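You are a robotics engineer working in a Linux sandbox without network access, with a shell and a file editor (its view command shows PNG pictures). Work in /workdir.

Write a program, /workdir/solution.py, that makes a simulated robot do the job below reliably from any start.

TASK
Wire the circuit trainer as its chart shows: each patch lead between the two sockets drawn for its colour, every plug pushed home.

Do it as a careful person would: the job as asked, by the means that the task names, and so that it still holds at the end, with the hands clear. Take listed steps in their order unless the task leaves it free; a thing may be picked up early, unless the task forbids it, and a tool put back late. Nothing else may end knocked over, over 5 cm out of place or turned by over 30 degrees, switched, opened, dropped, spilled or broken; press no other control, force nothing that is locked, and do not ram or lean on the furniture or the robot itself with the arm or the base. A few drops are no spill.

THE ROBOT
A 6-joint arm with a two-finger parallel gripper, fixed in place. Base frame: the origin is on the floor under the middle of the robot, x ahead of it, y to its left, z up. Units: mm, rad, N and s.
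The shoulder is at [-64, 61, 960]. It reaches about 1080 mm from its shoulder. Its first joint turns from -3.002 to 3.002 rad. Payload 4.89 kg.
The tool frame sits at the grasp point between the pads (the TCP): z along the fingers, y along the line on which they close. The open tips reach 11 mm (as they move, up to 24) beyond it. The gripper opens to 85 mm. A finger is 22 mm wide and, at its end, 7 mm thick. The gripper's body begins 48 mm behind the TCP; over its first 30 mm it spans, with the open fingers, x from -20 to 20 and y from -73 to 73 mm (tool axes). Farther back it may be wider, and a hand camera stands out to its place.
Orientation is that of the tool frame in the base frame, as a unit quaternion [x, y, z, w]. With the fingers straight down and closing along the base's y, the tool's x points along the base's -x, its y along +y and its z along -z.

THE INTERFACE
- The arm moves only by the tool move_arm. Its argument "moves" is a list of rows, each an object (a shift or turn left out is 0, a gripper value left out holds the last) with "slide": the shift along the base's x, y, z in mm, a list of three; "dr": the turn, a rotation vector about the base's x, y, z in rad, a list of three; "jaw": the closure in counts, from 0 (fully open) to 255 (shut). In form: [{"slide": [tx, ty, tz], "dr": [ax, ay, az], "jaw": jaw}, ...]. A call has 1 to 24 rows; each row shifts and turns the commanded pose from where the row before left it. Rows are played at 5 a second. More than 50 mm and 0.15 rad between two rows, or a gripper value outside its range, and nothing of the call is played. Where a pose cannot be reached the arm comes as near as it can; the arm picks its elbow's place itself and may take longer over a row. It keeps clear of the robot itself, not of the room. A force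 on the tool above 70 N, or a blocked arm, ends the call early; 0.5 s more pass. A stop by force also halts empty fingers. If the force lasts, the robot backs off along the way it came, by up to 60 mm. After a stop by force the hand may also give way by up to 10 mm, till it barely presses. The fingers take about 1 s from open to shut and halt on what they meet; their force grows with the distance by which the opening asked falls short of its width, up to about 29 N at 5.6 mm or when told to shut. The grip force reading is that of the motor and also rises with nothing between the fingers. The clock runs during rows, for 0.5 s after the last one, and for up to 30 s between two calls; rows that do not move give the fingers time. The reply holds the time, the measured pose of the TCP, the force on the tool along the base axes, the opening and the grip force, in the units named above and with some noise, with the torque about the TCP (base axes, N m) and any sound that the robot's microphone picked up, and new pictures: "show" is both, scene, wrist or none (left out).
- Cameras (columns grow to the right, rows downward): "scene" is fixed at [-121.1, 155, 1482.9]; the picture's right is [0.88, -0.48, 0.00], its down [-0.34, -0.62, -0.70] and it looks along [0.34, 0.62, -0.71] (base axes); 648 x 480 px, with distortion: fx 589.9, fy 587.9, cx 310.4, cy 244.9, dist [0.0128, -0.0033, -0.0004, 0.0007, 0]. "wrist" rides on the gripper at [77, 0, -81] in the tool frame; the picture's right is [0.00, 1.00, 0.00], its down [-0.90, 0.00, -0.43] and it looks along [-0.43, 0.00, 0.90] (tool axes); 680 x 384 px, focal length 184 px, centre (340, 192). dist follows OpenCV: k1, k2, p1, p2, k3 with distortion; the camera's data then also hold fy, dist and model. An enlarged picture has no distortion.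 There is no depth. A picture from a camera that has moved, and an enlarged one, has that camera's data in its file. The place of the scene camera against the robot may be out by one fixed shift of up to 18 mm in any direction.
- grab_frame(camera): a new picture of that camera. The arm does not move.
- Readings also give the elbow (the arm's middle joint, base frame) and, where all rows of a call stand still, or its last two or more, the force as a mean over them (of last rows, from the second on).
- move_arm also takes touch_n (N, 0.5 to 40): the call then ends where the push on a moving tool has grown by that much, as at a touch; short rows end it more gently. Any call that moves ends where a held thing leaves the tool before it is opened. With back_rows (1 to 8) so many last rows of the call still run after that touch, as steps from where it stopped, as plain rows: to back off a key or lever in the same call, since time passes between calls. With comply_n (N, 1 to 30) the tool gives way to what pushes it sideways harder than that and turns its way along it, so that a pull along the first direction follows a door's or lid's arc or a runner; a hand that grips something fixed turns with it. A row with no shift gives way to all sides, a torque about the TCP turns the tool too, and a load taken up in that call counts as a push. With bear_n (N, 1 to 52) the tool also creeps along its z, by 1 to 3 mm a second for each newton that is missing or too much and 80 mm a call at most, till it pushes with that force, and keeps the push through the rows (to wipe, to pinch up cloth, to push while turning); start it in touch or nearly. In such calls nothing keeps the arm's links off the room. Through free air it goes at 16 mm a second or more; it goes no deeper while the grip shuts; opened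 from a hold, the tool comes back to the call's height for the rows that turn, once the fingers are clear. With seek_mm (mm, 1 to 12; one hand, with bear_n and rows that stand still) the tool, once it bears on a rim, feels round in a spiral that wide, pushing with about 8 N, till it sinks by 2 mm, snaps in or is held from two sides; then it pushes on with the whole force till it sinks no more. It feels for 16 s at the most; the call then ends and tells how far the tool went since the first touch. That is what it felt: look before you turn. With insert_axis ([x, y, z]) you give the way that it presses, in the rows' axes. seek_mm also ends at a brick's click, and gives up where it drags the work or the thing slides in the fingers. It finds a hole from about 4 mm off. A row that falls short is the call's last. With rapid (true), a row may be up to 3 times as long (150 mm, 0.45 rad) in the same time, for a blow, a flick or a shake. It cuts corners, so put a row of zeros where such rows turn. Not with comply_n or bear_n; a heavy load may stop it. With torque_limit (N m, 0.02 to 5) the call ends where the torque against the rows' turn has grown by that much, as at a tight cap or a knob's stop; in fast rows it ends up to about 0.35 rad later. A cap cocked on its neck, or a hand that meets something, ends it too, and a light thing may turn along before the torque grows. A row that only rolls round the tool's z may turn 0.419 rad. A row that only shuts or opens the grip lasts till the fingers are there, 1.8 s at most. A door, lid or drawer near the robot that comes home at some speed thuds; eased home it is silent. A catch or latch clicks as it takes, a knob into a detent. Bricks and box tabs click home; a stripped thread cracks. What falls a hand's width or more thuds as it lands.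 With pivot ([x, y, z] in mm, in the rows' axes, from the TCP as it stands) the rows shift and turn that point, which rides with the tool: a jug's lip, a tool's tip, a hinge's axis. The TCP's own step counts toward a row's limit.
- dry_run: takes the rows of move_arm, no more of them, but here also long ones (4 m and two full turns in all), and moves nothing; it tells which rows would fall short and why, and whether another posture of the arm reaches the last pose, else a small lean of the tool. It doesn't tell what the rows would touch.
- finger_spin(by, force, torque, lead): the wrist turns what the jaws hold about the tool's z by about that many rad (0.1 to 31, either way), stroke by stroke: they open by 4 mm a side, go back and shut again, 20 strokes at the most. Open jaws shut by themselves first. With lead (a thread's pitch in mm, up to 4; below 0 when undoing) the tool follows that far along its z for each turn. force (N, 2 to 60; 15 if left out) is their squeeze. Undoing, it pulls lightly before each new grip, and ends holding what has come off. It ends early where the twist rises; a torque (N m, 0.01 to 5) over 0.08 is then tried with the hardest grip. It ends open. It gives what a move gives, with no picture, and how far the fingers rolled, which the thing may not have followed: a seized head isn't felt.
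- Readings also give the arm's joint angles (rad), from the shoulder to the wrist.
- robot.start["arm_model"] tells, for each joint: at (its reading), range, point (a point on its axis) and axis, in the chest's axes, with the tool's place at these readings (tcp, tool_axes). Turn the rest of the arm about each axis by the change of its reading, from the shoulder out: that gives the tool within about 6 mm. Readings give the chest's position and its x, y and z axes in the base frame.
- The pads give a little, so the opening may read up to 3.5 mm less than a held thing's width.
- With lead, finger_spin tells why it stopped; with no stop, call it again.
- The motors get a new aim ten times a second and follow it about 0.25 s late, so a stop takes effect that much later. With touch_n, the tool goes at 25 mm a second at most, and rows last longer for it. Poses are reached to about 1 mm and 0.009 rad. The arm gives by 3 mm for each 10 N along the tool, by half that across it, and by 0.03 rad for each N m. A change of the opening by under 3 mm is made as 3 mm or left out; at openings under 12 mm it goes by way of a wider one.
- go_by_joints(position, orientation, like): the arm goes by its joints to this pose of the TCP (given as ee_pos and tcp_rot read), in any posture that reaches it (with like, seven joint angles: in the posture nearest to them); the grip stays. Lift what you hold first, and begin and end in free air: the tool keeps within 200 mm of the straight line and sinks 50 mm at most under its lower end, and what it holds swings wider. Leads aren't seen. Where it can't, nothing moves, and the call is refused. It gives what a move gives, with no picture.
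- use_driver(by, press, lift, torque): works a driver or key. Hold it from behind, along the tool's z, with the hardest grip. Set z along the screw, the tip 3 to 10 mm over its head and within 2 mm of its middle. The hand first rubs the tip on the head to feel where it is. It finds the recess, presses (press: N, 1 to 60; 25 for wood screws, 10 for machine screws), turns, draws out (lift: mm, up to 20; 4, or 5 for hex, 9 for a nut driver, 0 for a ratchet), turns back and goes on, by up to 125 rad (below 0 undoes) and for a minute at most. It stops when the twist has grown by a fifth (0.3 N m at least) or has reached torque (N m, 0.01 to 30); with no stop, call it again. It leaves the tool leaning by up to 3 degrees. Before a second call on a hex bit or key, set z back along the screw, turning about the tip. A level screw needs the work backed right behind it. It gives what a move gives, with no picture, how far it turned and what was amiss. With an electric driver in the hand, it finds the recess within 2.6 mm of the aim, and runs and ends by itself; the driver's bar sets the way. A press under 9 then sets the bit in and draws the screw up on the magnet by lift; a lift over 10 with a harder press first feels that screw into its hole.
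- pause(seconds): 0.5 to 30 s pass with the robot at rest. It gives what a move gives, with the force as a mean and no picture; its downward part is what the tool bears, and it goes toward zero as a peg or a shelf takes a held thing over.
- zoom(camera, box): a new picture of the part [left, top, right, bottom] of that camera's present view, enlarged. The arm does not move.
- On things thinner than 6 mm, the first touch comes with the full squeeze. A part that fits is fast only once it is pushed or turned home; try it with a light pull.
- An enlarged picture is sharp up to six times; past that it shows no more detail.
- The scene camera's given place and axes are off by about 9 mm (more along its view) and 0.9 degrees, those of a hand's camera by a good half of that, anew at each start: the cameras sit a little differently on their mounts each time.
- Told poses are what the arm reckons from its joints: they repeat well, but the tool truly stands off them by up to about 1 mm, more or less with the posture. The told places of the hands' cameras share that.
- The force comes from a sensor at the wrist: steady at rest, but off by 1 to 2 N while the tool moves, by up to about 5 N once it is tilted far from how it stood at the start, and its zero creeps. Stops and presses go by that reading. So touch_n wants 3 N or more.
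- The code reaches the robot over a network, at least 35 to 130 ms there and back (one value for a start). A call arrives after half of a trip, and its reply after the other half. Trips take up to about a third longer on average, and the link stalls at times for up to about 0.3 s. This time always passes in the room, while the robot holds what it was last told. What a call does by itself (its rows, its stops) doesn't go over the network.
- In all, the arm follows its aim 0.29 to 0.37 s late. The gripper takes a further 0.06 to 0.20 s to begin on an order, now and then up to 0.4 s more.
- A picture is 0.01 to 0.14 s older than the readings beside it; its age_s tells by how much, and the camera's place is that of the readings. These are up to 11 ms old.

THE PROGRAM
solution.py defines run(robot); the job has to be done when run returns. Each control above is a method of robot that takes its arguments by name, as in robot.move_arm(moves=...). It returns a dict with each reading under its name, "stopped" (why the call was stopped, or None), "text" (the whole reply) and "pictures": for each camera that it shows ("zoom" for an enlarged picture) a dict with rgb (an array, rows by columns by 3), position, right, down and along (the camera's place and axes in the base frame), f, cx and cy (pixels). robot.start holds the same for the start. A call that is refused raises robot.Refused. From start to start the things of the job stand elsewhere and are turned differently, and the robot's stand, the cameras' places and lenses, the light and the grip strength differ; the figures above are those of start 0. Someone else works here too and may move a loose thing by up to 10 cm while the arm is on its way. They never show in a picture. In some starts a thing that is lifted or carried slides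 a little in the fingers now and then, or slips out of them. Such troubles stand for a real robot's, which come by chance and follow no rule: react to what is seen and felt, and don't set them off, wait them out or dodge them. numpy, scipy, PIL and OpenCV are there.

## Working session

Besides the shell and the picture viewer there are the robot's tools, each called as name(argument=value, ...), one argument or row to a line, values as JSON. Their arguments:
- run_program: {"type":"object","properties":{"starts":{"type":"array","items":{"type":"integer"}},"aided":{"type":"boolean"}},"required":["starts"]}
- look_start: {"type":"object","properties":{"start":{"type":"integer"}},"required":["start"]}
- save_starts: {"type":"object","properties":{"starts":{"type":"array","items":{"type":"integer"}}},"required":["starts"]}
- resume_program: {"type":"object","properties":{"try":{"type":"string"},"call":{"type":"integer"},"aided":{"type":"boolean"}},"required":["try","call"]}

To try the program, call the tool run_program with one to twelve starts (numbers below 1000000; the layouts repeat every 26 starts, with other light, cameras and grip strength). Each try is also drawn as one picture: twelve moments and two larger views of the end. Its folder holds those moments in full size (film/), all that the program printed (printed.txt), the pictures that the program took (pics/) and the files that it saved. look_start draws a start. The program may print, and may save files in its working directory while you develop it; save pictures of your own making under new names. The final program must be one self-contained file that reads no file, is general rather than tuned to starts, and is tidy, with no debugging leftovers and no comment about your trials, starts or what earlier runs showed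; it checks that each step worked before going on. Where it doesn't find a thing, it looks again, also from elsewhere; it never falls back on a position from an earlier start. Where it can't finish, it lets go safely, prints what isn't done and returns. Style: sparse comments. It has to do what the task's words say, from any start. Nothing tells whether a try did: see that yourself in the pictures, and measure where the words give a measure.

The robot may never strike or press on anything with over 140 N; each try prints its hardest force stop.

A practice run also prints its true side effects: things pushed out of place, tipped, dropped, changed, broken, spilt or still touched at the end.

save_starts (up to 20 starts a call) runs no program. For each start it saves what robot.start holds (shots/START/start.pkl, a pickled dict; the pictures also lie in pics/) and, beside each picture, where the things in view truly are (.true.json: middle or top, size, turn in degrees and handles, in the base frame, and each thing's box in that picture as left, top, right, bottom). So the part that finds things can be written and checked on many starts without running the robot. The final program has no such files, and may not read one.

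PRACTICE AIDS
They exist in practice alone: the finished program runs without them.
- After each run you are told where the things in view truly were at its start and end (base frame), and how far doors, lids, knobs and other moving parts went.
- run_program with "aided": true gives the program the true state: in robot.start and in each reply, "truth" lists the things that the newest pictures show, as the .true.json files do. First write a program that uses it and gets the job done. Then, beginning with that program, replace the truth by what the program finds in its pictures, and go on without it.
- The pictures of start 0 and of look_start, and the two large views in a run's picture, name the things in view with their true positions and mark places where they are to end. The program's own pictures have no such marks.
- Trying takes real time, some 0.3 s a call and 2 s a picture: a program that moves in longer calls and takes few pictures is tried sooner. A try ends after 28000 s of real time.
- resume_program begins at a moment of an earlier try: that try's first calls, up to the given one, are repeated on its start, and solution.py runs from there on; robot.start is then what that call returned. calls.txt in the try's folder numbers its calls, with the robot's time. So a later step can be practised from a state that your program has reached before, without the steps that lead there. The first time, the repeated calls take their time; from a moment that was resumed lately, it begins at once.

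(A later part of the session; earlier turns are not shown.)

run_program(
  starts=[210,317,428,533,642,759,866,971,1084,1195,1302,1413],
)

```text
start 210: the program ran to its end; ended at 1076 s after 615 calls; force stops 0; side effects: none; picture: runs/036_start210/film.png
truly, at the start (base frame, mm): red patch lead middle [700.0, 387.0, 744.0]; red patch plug middle [693.0, 495.0, 745.0], turned -7.0 degrees; red patch plug middle [727.0, 487.0, 746.0], turned -2.0 degrees; orange patch lead middle [485.0, 413.0, 742.0]; orange patch plug middle [460.0, 516.0, 745.0], turned 3.0 degrees; orange patch plug middle [498.0, 518.0, 745.0], turned 3.0 degrees; yellow patch lead middle [542.0, 387.0, 743.0]; yellow patch plug middle [540.0, 493.0, 745.0], turned -5.0 degrees; yellow patch plug middle [571.0, 489.0, 745.0], turned -7.0 degrees; green patch lead middle [359.0, 415.0, 744.0]; green patch plug middle [306.0, 508.0, 745.0], turned 18.0 degrees; green patch plug middle [342.0, 520.0, 745.0], turned 17.0 degrees; blue patch lead middle [764.0, 398.0, 744.0]; blue patch plug middle [793.0, 494.0, 745.0], turned -27.0 degrees; blue patch plug middle [830.0, 486.0, 745.0], turned -28.0 degrees; purple patch lead middle [598.0, 382.0, 742.0]
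truly, at the end (base frame, mm): red patch lead middle [405.0, 457.0, 761.0]; red patch plug middle [334.0, 554.0, 780.0], turned 0.0 degrees; red patch plug middle [474.0, 554.0, 780.0], turned 0.0 degrees; orange patch lead middle [558.0, 456.0, 757.0]; orange patch plug middle [506.0, 554.0, 780.0], turned 0.0 degrees; orange patch plug middle [614.0, 554.0, 780.0], turned 0.0 degrees; yellow patch lead middle [705.0, 455.0, 763.0]; yellow patch plug middle [646.0, 554.0, 780.0], turned -53.0 degrees; yellow patch plug middle [754.0, 554.0, 780.0], turned 0.0 degrees; green patch lead middle [726.0, 461.0, 767.0]; green patch plug middle [786.0, 554.0, 780.0], turned 0.0 degrees; green patch plug middle [684.0, 554.0, 780.0], turned -165.0 degrees; blue patch lead middle [631.0, 463.0, 760.0]; blue patch plug middle [544.0, 554.0, 780.0], turned 53.0 degrees; blue patch plug middle [716.0, 554.0, 780.0], turned 0.0 degrees; purple patch lead middle [491.0, 461.0, 763.0]
All leads are wired as the chart shows, and every plug is home.

start 317: the program ran to its end; ended at 956 s after 550 calls; force stops 0; side effects: none; picture: runs/036_start317/film.png
truly, at the start (base frame, mm): red patch lead middle [740.0, 279.0, 742.0]; red patch plug middle [702.0, 378.0, 745.0], turned 10.0 degrees; red patch plug middle [740.0, 385.0, 745.0], turned 10.0 degrees; orange patch lead middle [485.0, 349.0, 742.0]; orange patch plug middle [462.0, 452.0, 745.0], turned 2.0 degrees; orange patch plug middle [500.0, 453.0, 745.0], turned 2.0 degrees; yellow patch lead middle [568.0, 336.0, 742.0]; yellow patch plug middle [532.0, 436.0, 745.0], turned 10.0 degrees; yellow patch plug middle [569.0, 442.0, 745.0], turned 10.0 degrees; green patch lead middle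 [334.0, 267.0, 742.0]; green patch plug middle [299.0, 367.0, 745.0], turned 9.0 degrees; green patch plug middle [336.0, 373.0, 745.0], turned 9.0 degrees; blue patch lead middle [865.0, 303.0, 742.0]; blue patch plug middle [809.0, 393.0, 745.0], turned 22.0 degrees; blue patch plug middle [844.0, 407.0, 745.0], turned 22.0 degrees; purple patch lead middle [674.0, 351.0, 742.0]
truly, at the end (base frame, mm): red patch lead middle [408.0, 412.0, 767.0]; red patch plug middle [474.0, 504.0, 780.0], turned 148.0 degrees; red patch plug middle [334.0, 504.0, 780.0], turned 0.0 degrees; orange patch lead middle [562.0, 406.0, 759.0]; orange patch plug middle [506.0, 504.0, 780.0], turned 0.0 degrees; orange patch plug middle [614.0, 504.0, 780.0], turned 0.0 degrees; yellow patch lead middle [696.0, 406.0, 760.0]; yellow patch plug middle [646.0, 504.0, 780.0], turned 0.0 degrees; yellow patch plug middle [754.0, 504.0, 780.0], turned 0.0 degrees; green patch lead middle [737.0, 408.0, 767.0]; green patch plug middle [786.0, 504.0, 780.0], turned 0.0 degrees; green patch plug middle [684.0, 504.0, 780.0], turned -172.0 degrees; blue patch lead middle [633.0, 416.0, 768.0]; blue patch plug middle [716.0, 504.0, 780.0], turned 167.0 degrees; blue patch plug middle [544.0, 504.0, 780.0], turned 0.0 degrees; purple patch lead middle [492.0, 412.0, 764.0]
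All leads are wired as the chart shows, and every plug is home.

start 428: the program ran to its end; ended at 1064 s after 600 calls; force stops 0; side effects: none; picture: runs/036_start428/film.png
truly, at the start (base frame, mm): red patch lead middle [334.0, 740.0, 742.0]; red patch plug middle [244.0, 798.0, 745.0], turned 47.0 degrees; red patch plug middle [270.0, 826.0, 745.0], turned 47.0 degrees; orange patch lead middle [173.0, 584.0, 742.0]; orange patch plug middle [91.0, 650.0, 745.0], turned 41.0 degrees; orange patch plug middle [120.0, 675.0, 745.0], turned 41.0 degrees; yellow patch lead middle [266.0, 621.0, 742.0]; yellow patch plug middle [174.0, 674.0, 745.0], turned 50.0 degrees; yellow patch plug middle [199.0, 703.0, 745.0], turned 50.0 degrees; green patch lead middle [16.0, 455.0, 742.0]; green patch plug middle [-62.0, 528.0, 745.0], turned 36.0 degrees; green patch plug middle [-31.0, 550.0, 745.0], turned 36.0 degrees; blue patch lead middle [430.0, 711.0, 742.0]; blue patch plug middle [366.0, 795.0, 745.0], turned 28.0 degrees; blue patch plug middle [399.0, 812.0, 745.0], turned 28.0 degrees; purple patch lead middle [251.0, 698.0, 742.0]
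truly, at the end (base frame, mm): red patch lead middle [67.0, 579.0, 771.0]; red patch plug middle [49.0, 692.0, 780.0], turned 162.0 degrees; red patch plug middle [-50.0, 593.0, 780.0], turned 45.0 degrees; orange patch lead middle [183.0, 686.0, 760.0]; orange patch plug middle [72.0, 715.0, 780.0], turned 45.0 degrees; orange patch plug middle [148.0, 791.0, 780.0], turned 45.0 degrees; yellow patch lead middle [277.0, 781.0, 762.0]; yellow patch plug middle [171.0, 813.0, 780.0], turned 45.0 degrees; yellow patch plug middle [247.0, 890.0, 780.0], turned 45.0 degrees; green patch lead middle [299.0, 822.0, 764.0]; green patch plug middle [198.0, 840.0, 780.0], turned 45.0 degrees; green patch plug middle [270.0, 912.0, 780.0], turned 38.0 degrees; blue patch lead middle [223.0, 744.0, 766.0]; blue patch plug middle [220.0, 863.0, 780.0], turned -148.0 degrees; blue patch plug middle [99.0, 741.0, 780.0], turned 45.0 degrees; purple patch lead middle [129.0, 640.0, 764.0]
All leads are wired as the chart shows, and every plug is home.

start 533: the program ran to its end; ended at 929 s after 549 calls; force stops 0; side effects: none; picture: runs/036_start533/film.png
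truly, at the start (base frame, mm): red patch lead middle [267.0, 744.0, 742.0]; red patch plug middle [181.0, 806.0, 745.0], turned 44.0 degrees; red patch plug middle [208.0, 832.0, 745.0], turned 44.0 degrees; orange patch lead middle [157.0, 553.0, 742.0]; orange patch plug middle [61.0, 598.0, 745.0], turned 54.0 degrees; orange patch plug middle [83.0, 629.0, 745.0], turned 54.0 degrees; yellow patch lead middle [129.0, 640.0, 742.0]; yellow patch plug middle [44.0, 705.0, 745.0], turned 38.0 degrees; yellow patch plug middle [75.0, 728.0, 745.0], turned 38.0 degrees; green patch lead middle [50.0, 455.0, 742.0]; green patch plug middle [-52.0, 484.0, 745.0], turned 64.0 degrees; green patch plug middle [-35.0, 518.0, 745.0], turned 63.0 degrees; blue patch lead middle [375.0, 722.0, 742.0]; blue patch plug middle [292.0, 788.0, 745.0], turned 41.0 degrees; blue patch plug middle [320.0, 813.0, 745.0], turned 41.0 degrees; purple patch lead middle [222.0, 695.0, 742.0]
truly, at the end (base frame, mm): red patch lead middle [-4.0, 579.0, 768.0]; red patch plug middle [-22.0, 692.0, 780.0], turned -153.0 degrees; red patch plug middle [-121.0, 593.0, 780.0], turned 45.0 degrees; orange patch lead middle [100.0, 681.0, 767.0]; orange patch plug middle [77.0, 791.0, 780.0], turned 45.0 degrees; orange patch plug middle [1.0, 715.0, 780.0], turned -140.0 degrees; yellow patch lead middle [208.0, 779.0, 771.0]; yellow patch plug middle [176.0, 890.0, 780.0], turned -146.0 degrees; yellow patch plug middle [100.0, 814.0, 780.0], turned -135.0 degrees; green patch lead middle [225.0, 806.0, 766.0]; green patch plug middle [199.0, 912.0, 780.0], turned 45.0 degrees; green patch plug middle [127.0, 840.0, 780.0], turned -138.0 degrees; blue patch lead middle [151.0, 743.0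, 767.0]; blue patch plug middle [150.0, 863.0, 780.0], turned -149.0 degrees; blue patch plug middle [28.0, 741.0, 780.0], turned 45.0 degrees; purple patch lead middle [56.0, 639.0, 760.0]
All leads are wired as the chart shows, and every plug is home.

start 642: the program ran to its end; ended at 1030 s after 599 calls; force stops 0; side effects: none; picture: runs/036_start642/film.png
truly, at the start (base frame, mm): red patch lead middle [276.0, 756.0, 742.0]; red patch plug middle [180.0, 810.0, 745.0], turned 54.0 degrees; red patch plug middle [207.0, 831.0, 745.0], turned 54.0 degrees; orange patch lead middle [117.0, 538.0, 742.0]; orange patch plug middle [46.0, 615.0, 745.0], turned 33.0 degrees; orange patch plug middle [77.0, 637.0, 745.0], turned 34.0 degrees; yellow patch lead middle [81.0, 582.0, 745.0]; yellow patch plug middle [-14.0, 624.0, 745.0], turned 52.0 degrees; yellow patch plug middle [25.0, 682.0, 745.0], turned 36.0 degrees; green patch lead middle [-109.0, 418.0, 742.0]; green patch plug middle [-152.0, 515.0, 745.0], turned 14.0 degrees; green patch plug middle [-115.0, 524.0, 745.0], turned 14.0 degrees; blue patch lead middle [319.0, 826.0, 742.0]; blue patch plug middle [249.0, 894.0, 745.0], turned 30.0 degrees; blue patch plug middle [275.0, 930.0, 745.0], turned 26.0 degrees; purple patch lead middle [183.0, 671.0, 742.0]
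truly, at the end (base frame, mm): red patch lead middle [-2.0, 574.0, 762.0]; red patch plug middle [-121.0, 593.0, 780.0], turned 45.0 degrees; red patch plug middle [-22.0, 692.0, 780.0], turned 45.0 degrees; orange patch lead middle [108.0, 681.0, 763.0]; orange patch plug middle [1.0, 715.0, 780.0], turned 47.0 degrees; orange patch plug middle [77.0, 791.0, 780.0], turned 45.0 degrees; yellow patch lead middle [206.0, 789.0, 766.0]; yellow patch plug middle [176.0, 890.0, 780.0], turned 109.0 degrees; yellow patch plug middle [100.0, 814.0, 780.0], turned 45.0 degrees; green patch lead middle [227.0, 808.0, 766.0]; green patch plug middle [199.0, 913.0, 780.0], turned 45.0 degrees; green patch plug middle [127.0, 840.0, 780.0], turned 58.0 degrees; blue patch lead middle [151.0, 746.0, 775.0]; blue patch plug middle [150.0, 863.0, 780.0], turned 47.0 degrees; blue patch plug middle [28.0, 741.0, 780.0], turned 45.0 degrees; purple patch lead middle [56.0, 639.0, 760.0]
All leads are wired as the chart shows, and every plug is home.

start 759: the program ran to its end; ended at 956 s after 553 calls; force stops 0; side effects: none; picture: runs/036_start759/film.png
truly, at the start (base frame, mm): red patch lead middle [740.0, 279.0, 742.0]; red patch plug middle [702.0, 378.0, 745.0], turned 10.0 degrees; red patch plug middle [740.0, 385.0, 745.0], turned 10.0 degrees; orange patch lead middle [485.0, 349.0, 742.0]; orange patch plug middle [462.0, 452.0, 745.0], turned 2.0 degrees; orange patch plug middle [500.0, 453.0, 745.0], turned 2.0 degrees; yellow patch lead middle [568.0, 336.0, 742.0]; yellow patch plug middle [532.0, 436.0, 745.0], turned 10.0 degrees; yellow patch plug middle [569.0, 442.0, 745.0], turned 10.0 degrees; green patch lead middle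 [334.0, 267.0, 742.0]; green patch plug middle [299.0, 367.0, 745.0], turned 9.0 degrees; green patch plug middle [336.0, 373.0, 745.0], turned 9.0 degrees; blue patch lead middle [865.0, 303.0, 742.0]; blue patch plug middle [809.0, 393.0, 745.0], turned 22.0 degrees; blue patch plug middle [844.0, 407.0, 745.0], turned 22.0 degrees; purple patch lead middle [674.0, 351.0, 742.0]
truly, at the end (base frame, mm): red patch lead middle [408.0, 412.0, 767.0]; red patch plug middle [474.0, 504.0, 780.0], turned 152.0 degrees; red patch plug middle [334.0, 504.0, 780.0], turned 0.0 degrees; orange patch lead middle [562.0, 406.0, 759.0]; orange patch plug middle [506.0, 504.0, 780.0], turned 0.0 degrees; orange patch plug middle [614.0, 505.0, 780.0], turned 0.0 degrees; yellow patch lead middle [696.0, 406.0, 760.0]; yellow patch plug middle [646.0, 504.0, 780.0], turned 0.0 degrees; yellow patch plug middle [754.0, 504.0, 780.0], turned 0.0 degrees; green patch lead middle [737.0, 408.0, 767.0]; green patch plug middle [786.0, 504.0, 780.0], turned 0.0 degrees; green patch plug middle [684.0, 504.0, 780.0], turned -178.0 degrees; blue patch lead middle [633.0, 416.0, 768.0]; blue patch plug middle [716.0, 504.0, 780.0], turned 163.0 degrees; blue patch plug middle [544.0, 504.0, 780.0], turned 0.0 degrees; purple patch lead middle [492.0, 411.0, 764.0]
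All leads are wired as the chart shows, and every plug is home.

start 866: the program ran to its end; ended at 958 s after 549 calls; force stops 0; side effects: none; picture: runs/036_start866/film.png
truly, at the start (base frame, mm): red patch lead middle [405.0, 736.0, 743.0]; red patch plug middle [318.0, 796.0, 745.0], turned 44.0 degrees; red patch plug middle [345.0, 825.0, 746.0], turned 45.0 degrees; orange patch lead middle [235.0, 571.0, 742.0]; orange patch plug middle [162.0, 647.0, 745.0], turned 33.0 degrees; orange patch plug middle [194.0, 668.0, 745.0], turned 33.0 degrees; yellow patch lead middle [242.0, 675.0, 742.0]; yellow patch plug middle [149.0, 726.0, 745.0], turned 51.0 degrees; yellow patch plug middle [173.0, 756.0, 745.0], turned 51.0 degrees; green patch lead middle [148.0, 471.0, 742.0]; green patch plug middle [54.0, 520.0, 745.0], turned 52.0 degrees; green patch plug middle [77.0, 550.0, 746.0], turned 52.0 degrees; blue patch lead middle [388.0, 832.0, 742.0]; blue patch plug middle [344.0, 928.0, 745.0], turned 14.0 degrees; blue patch plug middle [381.0, 938.0, 745.0], turned 14.0 degrees; purple patch lead middle [340.0, 698.0, 742.0]
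truly, at the end (base frame, mm): red patch lead middle [102.0, 608.0, 760.0]; red patch plug middle [-15.0, 628.0, 780.0], turned 45.0 degrees; red patch plug middle [85.0, 727.0, 780.0], turned 45.0 degrees; orange patch lead middle [208.0, 719.0, 767.0]; orange patch plug middle [184.0, 826.0, 780.0], turned 45.0 degrees; orange patch plug middle [107.0, 750.0, 780.0], turned 83.0 degrees; yellow patch lead middle [320.0, 822.0, 764.0]; yellow patch plug middle [283.0, 925.0, 780.0], turned -135.0 degrees; yellow patch plug middle [206.0, 849.0, 780.0], turned -135.0 degrees; green patch lead middle [330.0, 843.0, 765.0]; green patch plug middle [305.0, 948.0, 780.0], turned 45.0 degrees; green patch plug middle [233.0, 876.0, 780.0], turned -110.0 degrees; blue patch lead middle [257.0, 779.0, 767.0]; blue patch plug middle [256.0, 898.0, 780.0], turned 64.0 degrees; blue patch plug middle [134.0, 777.0, 780.0], turned 45.0 degrees; purple patch lead middle [162.0, 674.0, 762.0]
All leads are wired as the chart shows, and every plug is home.

start 971: the program ran to its end; ended at 959 s after 565 calls; force stops 0; side effects: none; picture: runs/036_start971/film.png
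truly, at the start (base frame, mm): red patch lead middle [774.0, 357.0, 742.0]; red patch plug middle [737.0, 456.0, 745.0], turned 10.0 degrees; red patch plug middle [775.0, 463.0, 745.0], turned 10.0 degrees; orange patch lead middle [519.0, 417.0, 742.0]; orange patch plug middle [502.0, 521.0, 745.0], turned -1.0 degrees; orange patch plug middle [540.0, 521.0, 745.0], turned -1.0 degrees; yellow patch lead middle [636.0, 432.0, 742.0]; yellow patch plug middle [590.0, 527.0, 745.0], turned 15.0 degrees; yellow patch plug middle [627.0, 537.0, 745.0], turned 15.0 degrees; green patch lead middle [311.0, 402.0, 742.0]; green patch plug middle [334.0, 506.0, 745.0], turned -22.0 degrees; green patch plug middle [367.0, 491.0, 745.0], turned -25.0 degrees; blue patch lead middle [801.0, 438.0, 742.0]; blue patch plug middle [775.0, 542.0, 745.0], turned -13.0 degrees; blue patch plug middle [812.0, 534.0, 745.0], turned -13.0 degrees; purple patch lead middle [735.0, 427.0, 746.0]
truly, at the end (base frame, mm): red patch lead middle [452.0, 507.0, 763.0]; red patch plug middle [384.0, 604.0, 780.0], turned 0.0 degrees; red patch plug middle [524.0, 604.0, 780.0], turned 0.0 degrees; orange patch lead middle [612.0, 506.0, 759.0]; orange patch plug middle [556.0, 604.0, 780.0], turned 0.0 degrees; orange patch plug middle [664.0, 604.0, 780.0], turned 0.0 degrees; yellow patch lead middle [752.0, 504.0, 766.0]; yellow patch plug middle [804.0, 604.0, 780.0], turned -1.0 degrees; yellow patch plug middle [696.0, 604.0, 780.0], turned -180.0 degrees; green patch lead middle [780.0, 513.0, 763.0]; green patch plug middle [836.0, 604.0, 780.0], turned 0.0 degrees; green patch plug middle [734.0, 604.0, 780.0], turned -25.0 degrees; blue patch lead middle [679.0, 517.0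, 772.0]; blue patch plug middle [766.0, 604.0, 780.0], turned 180.0 degrees; blue patch plug middle [594.0, 604.0, 780.0], turned 0.0 degrees; purple patch lead middle [547.0, 512.0, 764.0]
All leads are wired as the chart shows, and every plug is home.

start 1084: the program ran to its end; ended at 1032 s after 571 calls; force stops 0; side effects: none; picture: runs/036_start1084/film.png
truly, at the start (base frame, mm): red patch lead middle [276.0, 756.0, 742.0]; red patch plug middle [180.0, 810.0, 745.0], turned 54.0 degrees; red patch plug middle [207.0, 831.0, 745.0], turned 54.0 degrees; orange patch lead middle [117.0, 538.0, 742.0]; orange patch plug middle [46.0, 615.0, 745.0], turned 33.0 degrees; orange patch plug middle [77.0, 637.0, 745.0], turned 34.0 degrees; yellow patch lead middle [81.0, 582.0, 745.0]; yellow patch plug middle [-14.0, 624.0, 745.0], turned 52.0 degrees; yellow patch plug middle [25.0, 682.0, 745.0], turned 36.0 degrees; green patch lead middle [-109.0, 418.0, 742.0]; green patch plug middle [-152.0, 515.0, 745.0], turned 14.0 degrees; green patch plug middle [-115.0, 524.0, 745.0], turned 14.0 degrees; blue patch lead middle [319.0, 826.0, 742.0]; blue patch plug middle [249.0, 894.0, 745.0], turned 30.0 degrees; blue patch plug middle [275.0, 930.0, 745.0], turned 26.0 degrees; purple patch lead middle [183.0, 671.0, 742.0]
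truly, at the end (base frame, mm): red patch lead middle [-2.0, 573.0, 762.0]; red patch plug middle [-121.0, 593.0, 780.0], turned 45.0 degrees; red patch plug middle [-22.0, 692.0, 780.0], turned 45.0 degrees; orange patch lead middle [108.0, 686.0, 770.0]; orange patch plug middle [77.0, 791.0, 780.0], turned 118.0 degrees; orange patch plug middle [1.0, 715.0, 780.0], turned 45.0 degrees; yellow patch lead middle [207.0, 791.0, 767.0]; yellow patch plug middle [176.0, 890.0, 780.0], turned 103.0 degrees; yellow patch plug middle [100.0, 814.0, 780.0], turned 45.0 degrees; green patch lead middle [227.0, 808.0, 766.0]; green patch plug middle [199.0, 913.0, 780.0], turned 45.0 degrees; green patch plug middle [127.0, 840.0, 780.0], turned 42.0 degrees; blue patch lead middle [151.0, 746.0, 774.0]; blue patch plug middle [150.0, 863.0, 780.0], turned 88.0 degrees; blue patch plug middle [28.0, 741.0, 780.0], turned 45.0 degrees; purple patch lead middle [55.0, 639.0, 759.0]
All leads are wired as the chart shows, and every plug is home.

start 1195: the program ran to its end; ended at 1074 s after 597 calls; force stops 0; side effects: none; picture: runs/036_start1195/film.png
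truly, at the start (base frame, mm): red patch lead middle [749.0, 327.0, 743.0]; red patch plug middle [750.0, 436.0, 746.0], turned -10.0 degrees; red patch plug middle [787.0, 425.0, 745.0], turned -10.0 degrees; orange patch lead middle [512.0, 330.0, 742.0]; orange patch plug middle [504.0, 436.0, 745.0], turned -6.0 degrees; orange patch plug middle [542.0, 432.0, 745.0], turned -6.0 degrees; yellow patch lead middle [572.0, 406.0, 742.0]; yellow patch plug middle [576.0, 512.0, 745.0], turned -12.0 degrees; yellow patch plug middle [613.0, 504.0, 745.0], turned -12.0 degrees; green patch lead middle [310.0, 361.0, 742.0]; green patch plug middle [325.0, 466.0, 745.0], turned -18.0 degrees; green patch plug middle [361.0, 454.0, 745.0], turned -18.0 degrees; blue patch lead middle [854.0, 336.0, 742.0]; blue patch plug middle [857.0, 441.0, 745.0], turned -12.0 degrees; blue patch plug middle [894.0, 434.0, 745.0], turned -12.0 degrees; purple patch lead middle [743.0, 414.0, 742.0]
truly, at the end (base frame, mm): red patch lead middle [456.0, 457.0, 760.0]; red patch plug middle [384.0, 554.0, 780.0], turned 0.0 degrees; red patch plug middle [524.0, 554.0, 780.0], turned 0.0 degrees; orange patch lead middle [606.0, 462.0, 767.0]; orange patch plug middle [664.0, 554.0, 780.0], turned 0.0 degrees; orange patch plug middle [556.0, 554.0, 780.0], turned -1.0 degrees; yellow patch lead middle [767.0, 463.0, 769.0]; yellow patch plug middle [804.0, 554.0, 780.0], turned 0.0 degrees; yellow patch plug middle [696.0, 554.0, 780.0], turned 179.0 degrees; green patch lead middle [780.0, 460.0, 767.0]; green patch plug middle [836.0, 554.0, 780.0], turned 0.0 degrees; green patch plug middle [734.0, 554.0, 780.0], turned -156.0 degrees; blue patch lead middle [683.0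, 468.0, 767.0]; blue patch plug middle [766.0, 554.0, 780.0], turned 144.0 degrees; blue patch plug middle [594.0, 554.0, 780.0], turned 0.0 degrees; purple patch lead middle [541.0, 463.0, 759.0]
All leads are wired as the chart shows, and every plug is home.

start 1302: the program ran to its end; ended at 1041 s after 591 calls; force stops 0; side effects: none; picture: runs/036_start1302/film.png
truly, at the start (base frame, mm): red patch lead middle [700.0, 387.0, 744.0]; red patch plug middle [693.0, 495.0, 745.0], turned -7.0 degrees; red patch plug middle [727.0, 487.0, 746.0], turned -2.0 degrees; orange patch lead middle [485.0, 413.0, 742.0]; orange patch plug middle [460.0, 516.0, 745.0], turned 3.0 degrees; orange patch plug middle [498.0, 518.0, 745.0], turned 3.0 degrees; yellow patch lead middle [542.0, 387.0, 743.0]; yellow patch plug middle [540.0, 493.0, 745.0], turned -5.0 degrees; yellow patch plug middle [571.0, 489.0, 745.0], turned -7.0 degrees; green patch lead middle [359.0, 415.0, 744.0]; green patch plug middle [306.0, 508.0, 745.0], turned 18.0 degrees; green patch plug middle [342.0, 520.0, 745.0], turned 17.0 degrees; blue patch lead middle [764.0, 398.0, 744.0]; blue patch plug middle [793.0, 494.0, 745.0], turned -27.0 degrees; blue patch plug middle [830.0, 486.0, 745.0], turned -28.0 degrees; purple patch lead middle [598.0, 382.0, 742.0]
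truly, at the end (base frame, mm): red patch lead middle [405.0, 457.0, 762.0]; red patch plug middle [334.0, 554.0, 780.0], turned 0.0 degrees; red patch plug middle [474.0, 554.0, 780.0], turned 0.0 degrees; orange patch lead middle [561.0, 455.0, 759.0]; orange patch plug middle [506.0, 554.0, 780.0], turned 0.0 degrees; orange patch plug middle [614.0, 554.0, 780.0], turned 0.0 degrees; yellow patch lead middle [699.0, 456.0, 761.0]; yellow patch plug middle [646.0, 554.0, 780.0], turned -143.0 degrees; yellow patch plug middle [754.0, 554.0, 780.0], turned 0.0 degrees; green patch lead middle [726.0, 456.0, 762.0]; green patch plug middle [786.0, 554.0, 780.0], turned 0.0 degrees; green patch plug middle [684.0, 554.0, 780.0], turned -180.0 degrees; blue patch lead middle [631.0, 524.0, 772.0]; blue patch plug middle [716.0, 554.0, 780.0], turned 49.0 degrees; blue patch plug middle [544.0, 554.0, 780.0], turned 0.0 degrees; purple patch lead middle [501.0, 461.0, 775.0]
All leads are wired as the chart shows, and every plug is home.

start 1413: the program ran to its end; ended at 979 s after 563 calls; force stops 0; side effects: none; picture: runs/036_start1413/film.png
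truly, at the start (base frame, mm): red patch lead middle [774.0, 357.0, 742.0]; red patch plug middle [737.0, 456.0, 745.0], turned 10.0 degrees; red patch plug middle [775.0, 463.0, 745.0], turned 10.0 degrees; orange patch lead middle [519.0, 417.0, 742.0]; orange patch plug middle [502.0, 521.0, 745.0], turned -1.0 degrees; orange patch plug middle [540.0, 521.0, 745.0], turned -1.0 degrees; yellow patch lead middle [636.0, 432.0, 742.0]; yellow patch plug middle [590.0, 527.0, 745.0], turned 15.0 degrees; yellow patch plug middle [627.0, 537.0, 745.0], turned 15.0 degrees; green patch lead middle [311.0, 402.0, 742.0]; green patch plug middle [334.0, 506.0, 745.0], turned -22.0 degrees; green patch plug middle [367.0, 491.0, 745.0], turned -25.0 degrees; blue patch lead middle [801.0, 438.0, 742.0]; blue patch plug middle [775.0, 542.0, 745.0], turned -13.0 degrees; blue patch plug middle [812.0, 534.0, 745.0], turned -13.0 degrees; purple patch lead middle [735.0, 427.0, 746.0]
truly, at the end (base frame, mm): red patch lead middle [453.0, 507.0, 763.0]; red patch plug middle [384.0, 604.0, 780.0], turned 0.0 degrees; red patch plug middle [524.0, 604.0, 780.0], turned 0.0 degrees; orange patch lead middle [612.0, 506.0, 759.0]; orange patch plug middle [556.0, 604.0, 780.0], turned 0.0 degrees; orange patch plug middle [664.0, 604.0, 780.0], turned 0.0 degrees; yellow patch lead middle [751.0, 504.0, 767.0]; yellow patch plug middle [804.0, 604.0, 780.0], turned 0.0 degrees; yellow patch plug middle [696.0, 604.0, 780.0], turned -180.0 degrees; green patch lead middle [781.0, 512.0, 763.0]; green patch plug middle [836.0, 604.0, 780.0], turned 0.0 degrees; green patch plug middle [734.0, 604.0, 780.0], turned -8.0 degrees; blue patch lead middle [679.0, 517.0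, 771.0]; blue patch plug middle [766.0, 604.0, 780.0], turned -180.0 degrees; blue patch plug middle [594.0, 604.0, 780.0], turned 0.0 degrees; purple patch lead middle [547.0, 512.0, 764.0]
All leads are wired as the chart shows, and every plug is home.
```

```bash
cd /workdir; ls runs/036_start1302 runs/036_start1302/film; ls runs/036_start1302/pics | tail -8; cat runs/036_start1302/printed.txt; tail -5 runs/036_start1302/calls.txt | cut -c1-300
```

```text
runs/036_start1302:
calls.txt
film
film.png
pics
printed.txt
solution.py

runs/036_start1302/film:
00_0s.png
01_35s.png
02_85s.png
03_129s.png
04_182s.png
05_259s.png
06_322s.png
07_447s.png
08_621s.png
09_767s.png
10_898s.png
11_1041s.png
637_zoom.json
637_zoom.png
639_zoom.json
639_zoom.png
641_zoom.json
641_zoom.png
643_zoom.json
643_zoom.png
All leads are wired as the chart shows, and every plug is home.
587 1033.6 s zoom
588 1034.9 s move_arm
589 1034.9 s zoom
590 1039.0 s move_arm
591 1041.3 s move_arm
```

View /workdir/runs/036_start1302/film.png

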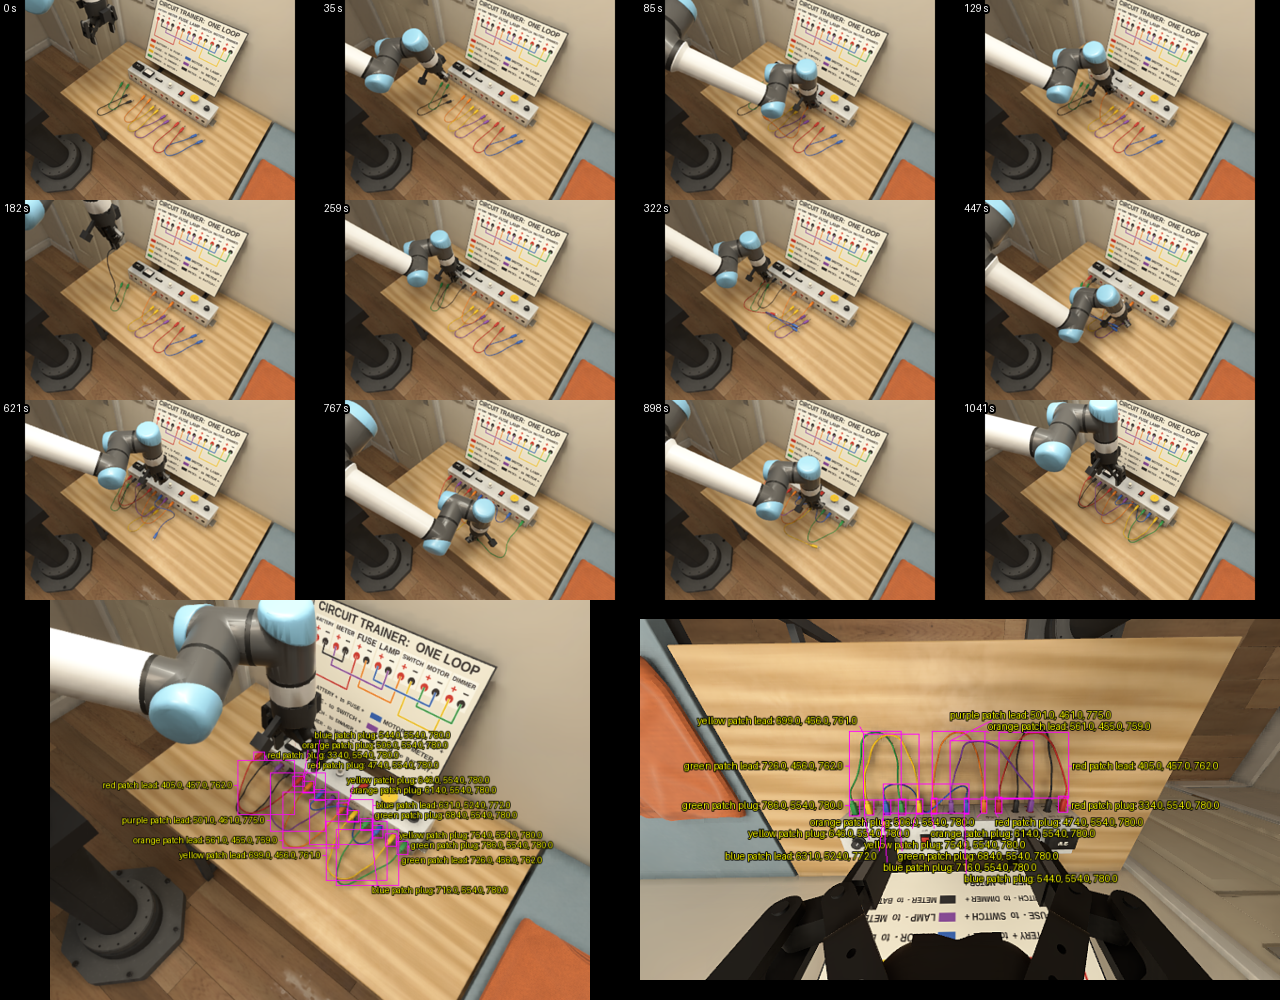

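```bash
cd /workdir && cat > vf.py <<'P'
import sys,glob,os,cv2,numpy as np
# vf.py RUNPREFIX : last 14 close-ups of each try, cropped, one row per try
rows=[]
for r in sorted(glob.glob(f'runs/{sys.argv[1]}_*'),key=lambda r:int(r.split('start')[1])):
    P=sorted(glob.glob(r+'/pics/*_zoom.png'),key=lambda p:int(os.path.basename(p).split('_')[0]))[-14:]
    ims=[]
    for p in P:
        im=cv2.imread(p); h,w=im.shape[:2]
        ims.append(cv2.resize(im[h//8:,w//2-90:w//2+90],(90,168),interpolation=cv2.INTER_AREA))
    row=np.hstack(ims); cv2.putText(row,r.split('start')[1],(2,14),0,0.5,(255,255,255),2); rows.append(row)
for k in range(0,len(rows),6): cv2.imwrite(f'view/v{k//6}.png',np.vstack(rows[k:k+6]))
P
python3 vf.py 036; python3 - <<'P'
import glob,os,cv2,numpy as np
P=sorted(glob.glob('/workdir/runs/036_start1302/pics/*_zoom.png'),key=lambda p:int(os.path.basename(p).split('_')[0]))
cv2.imwrite('/workdir/view/a.png',np.hstack([cv2.imread(p) for p in P[-16:-14]]))
P
```

```text
(no output)
```

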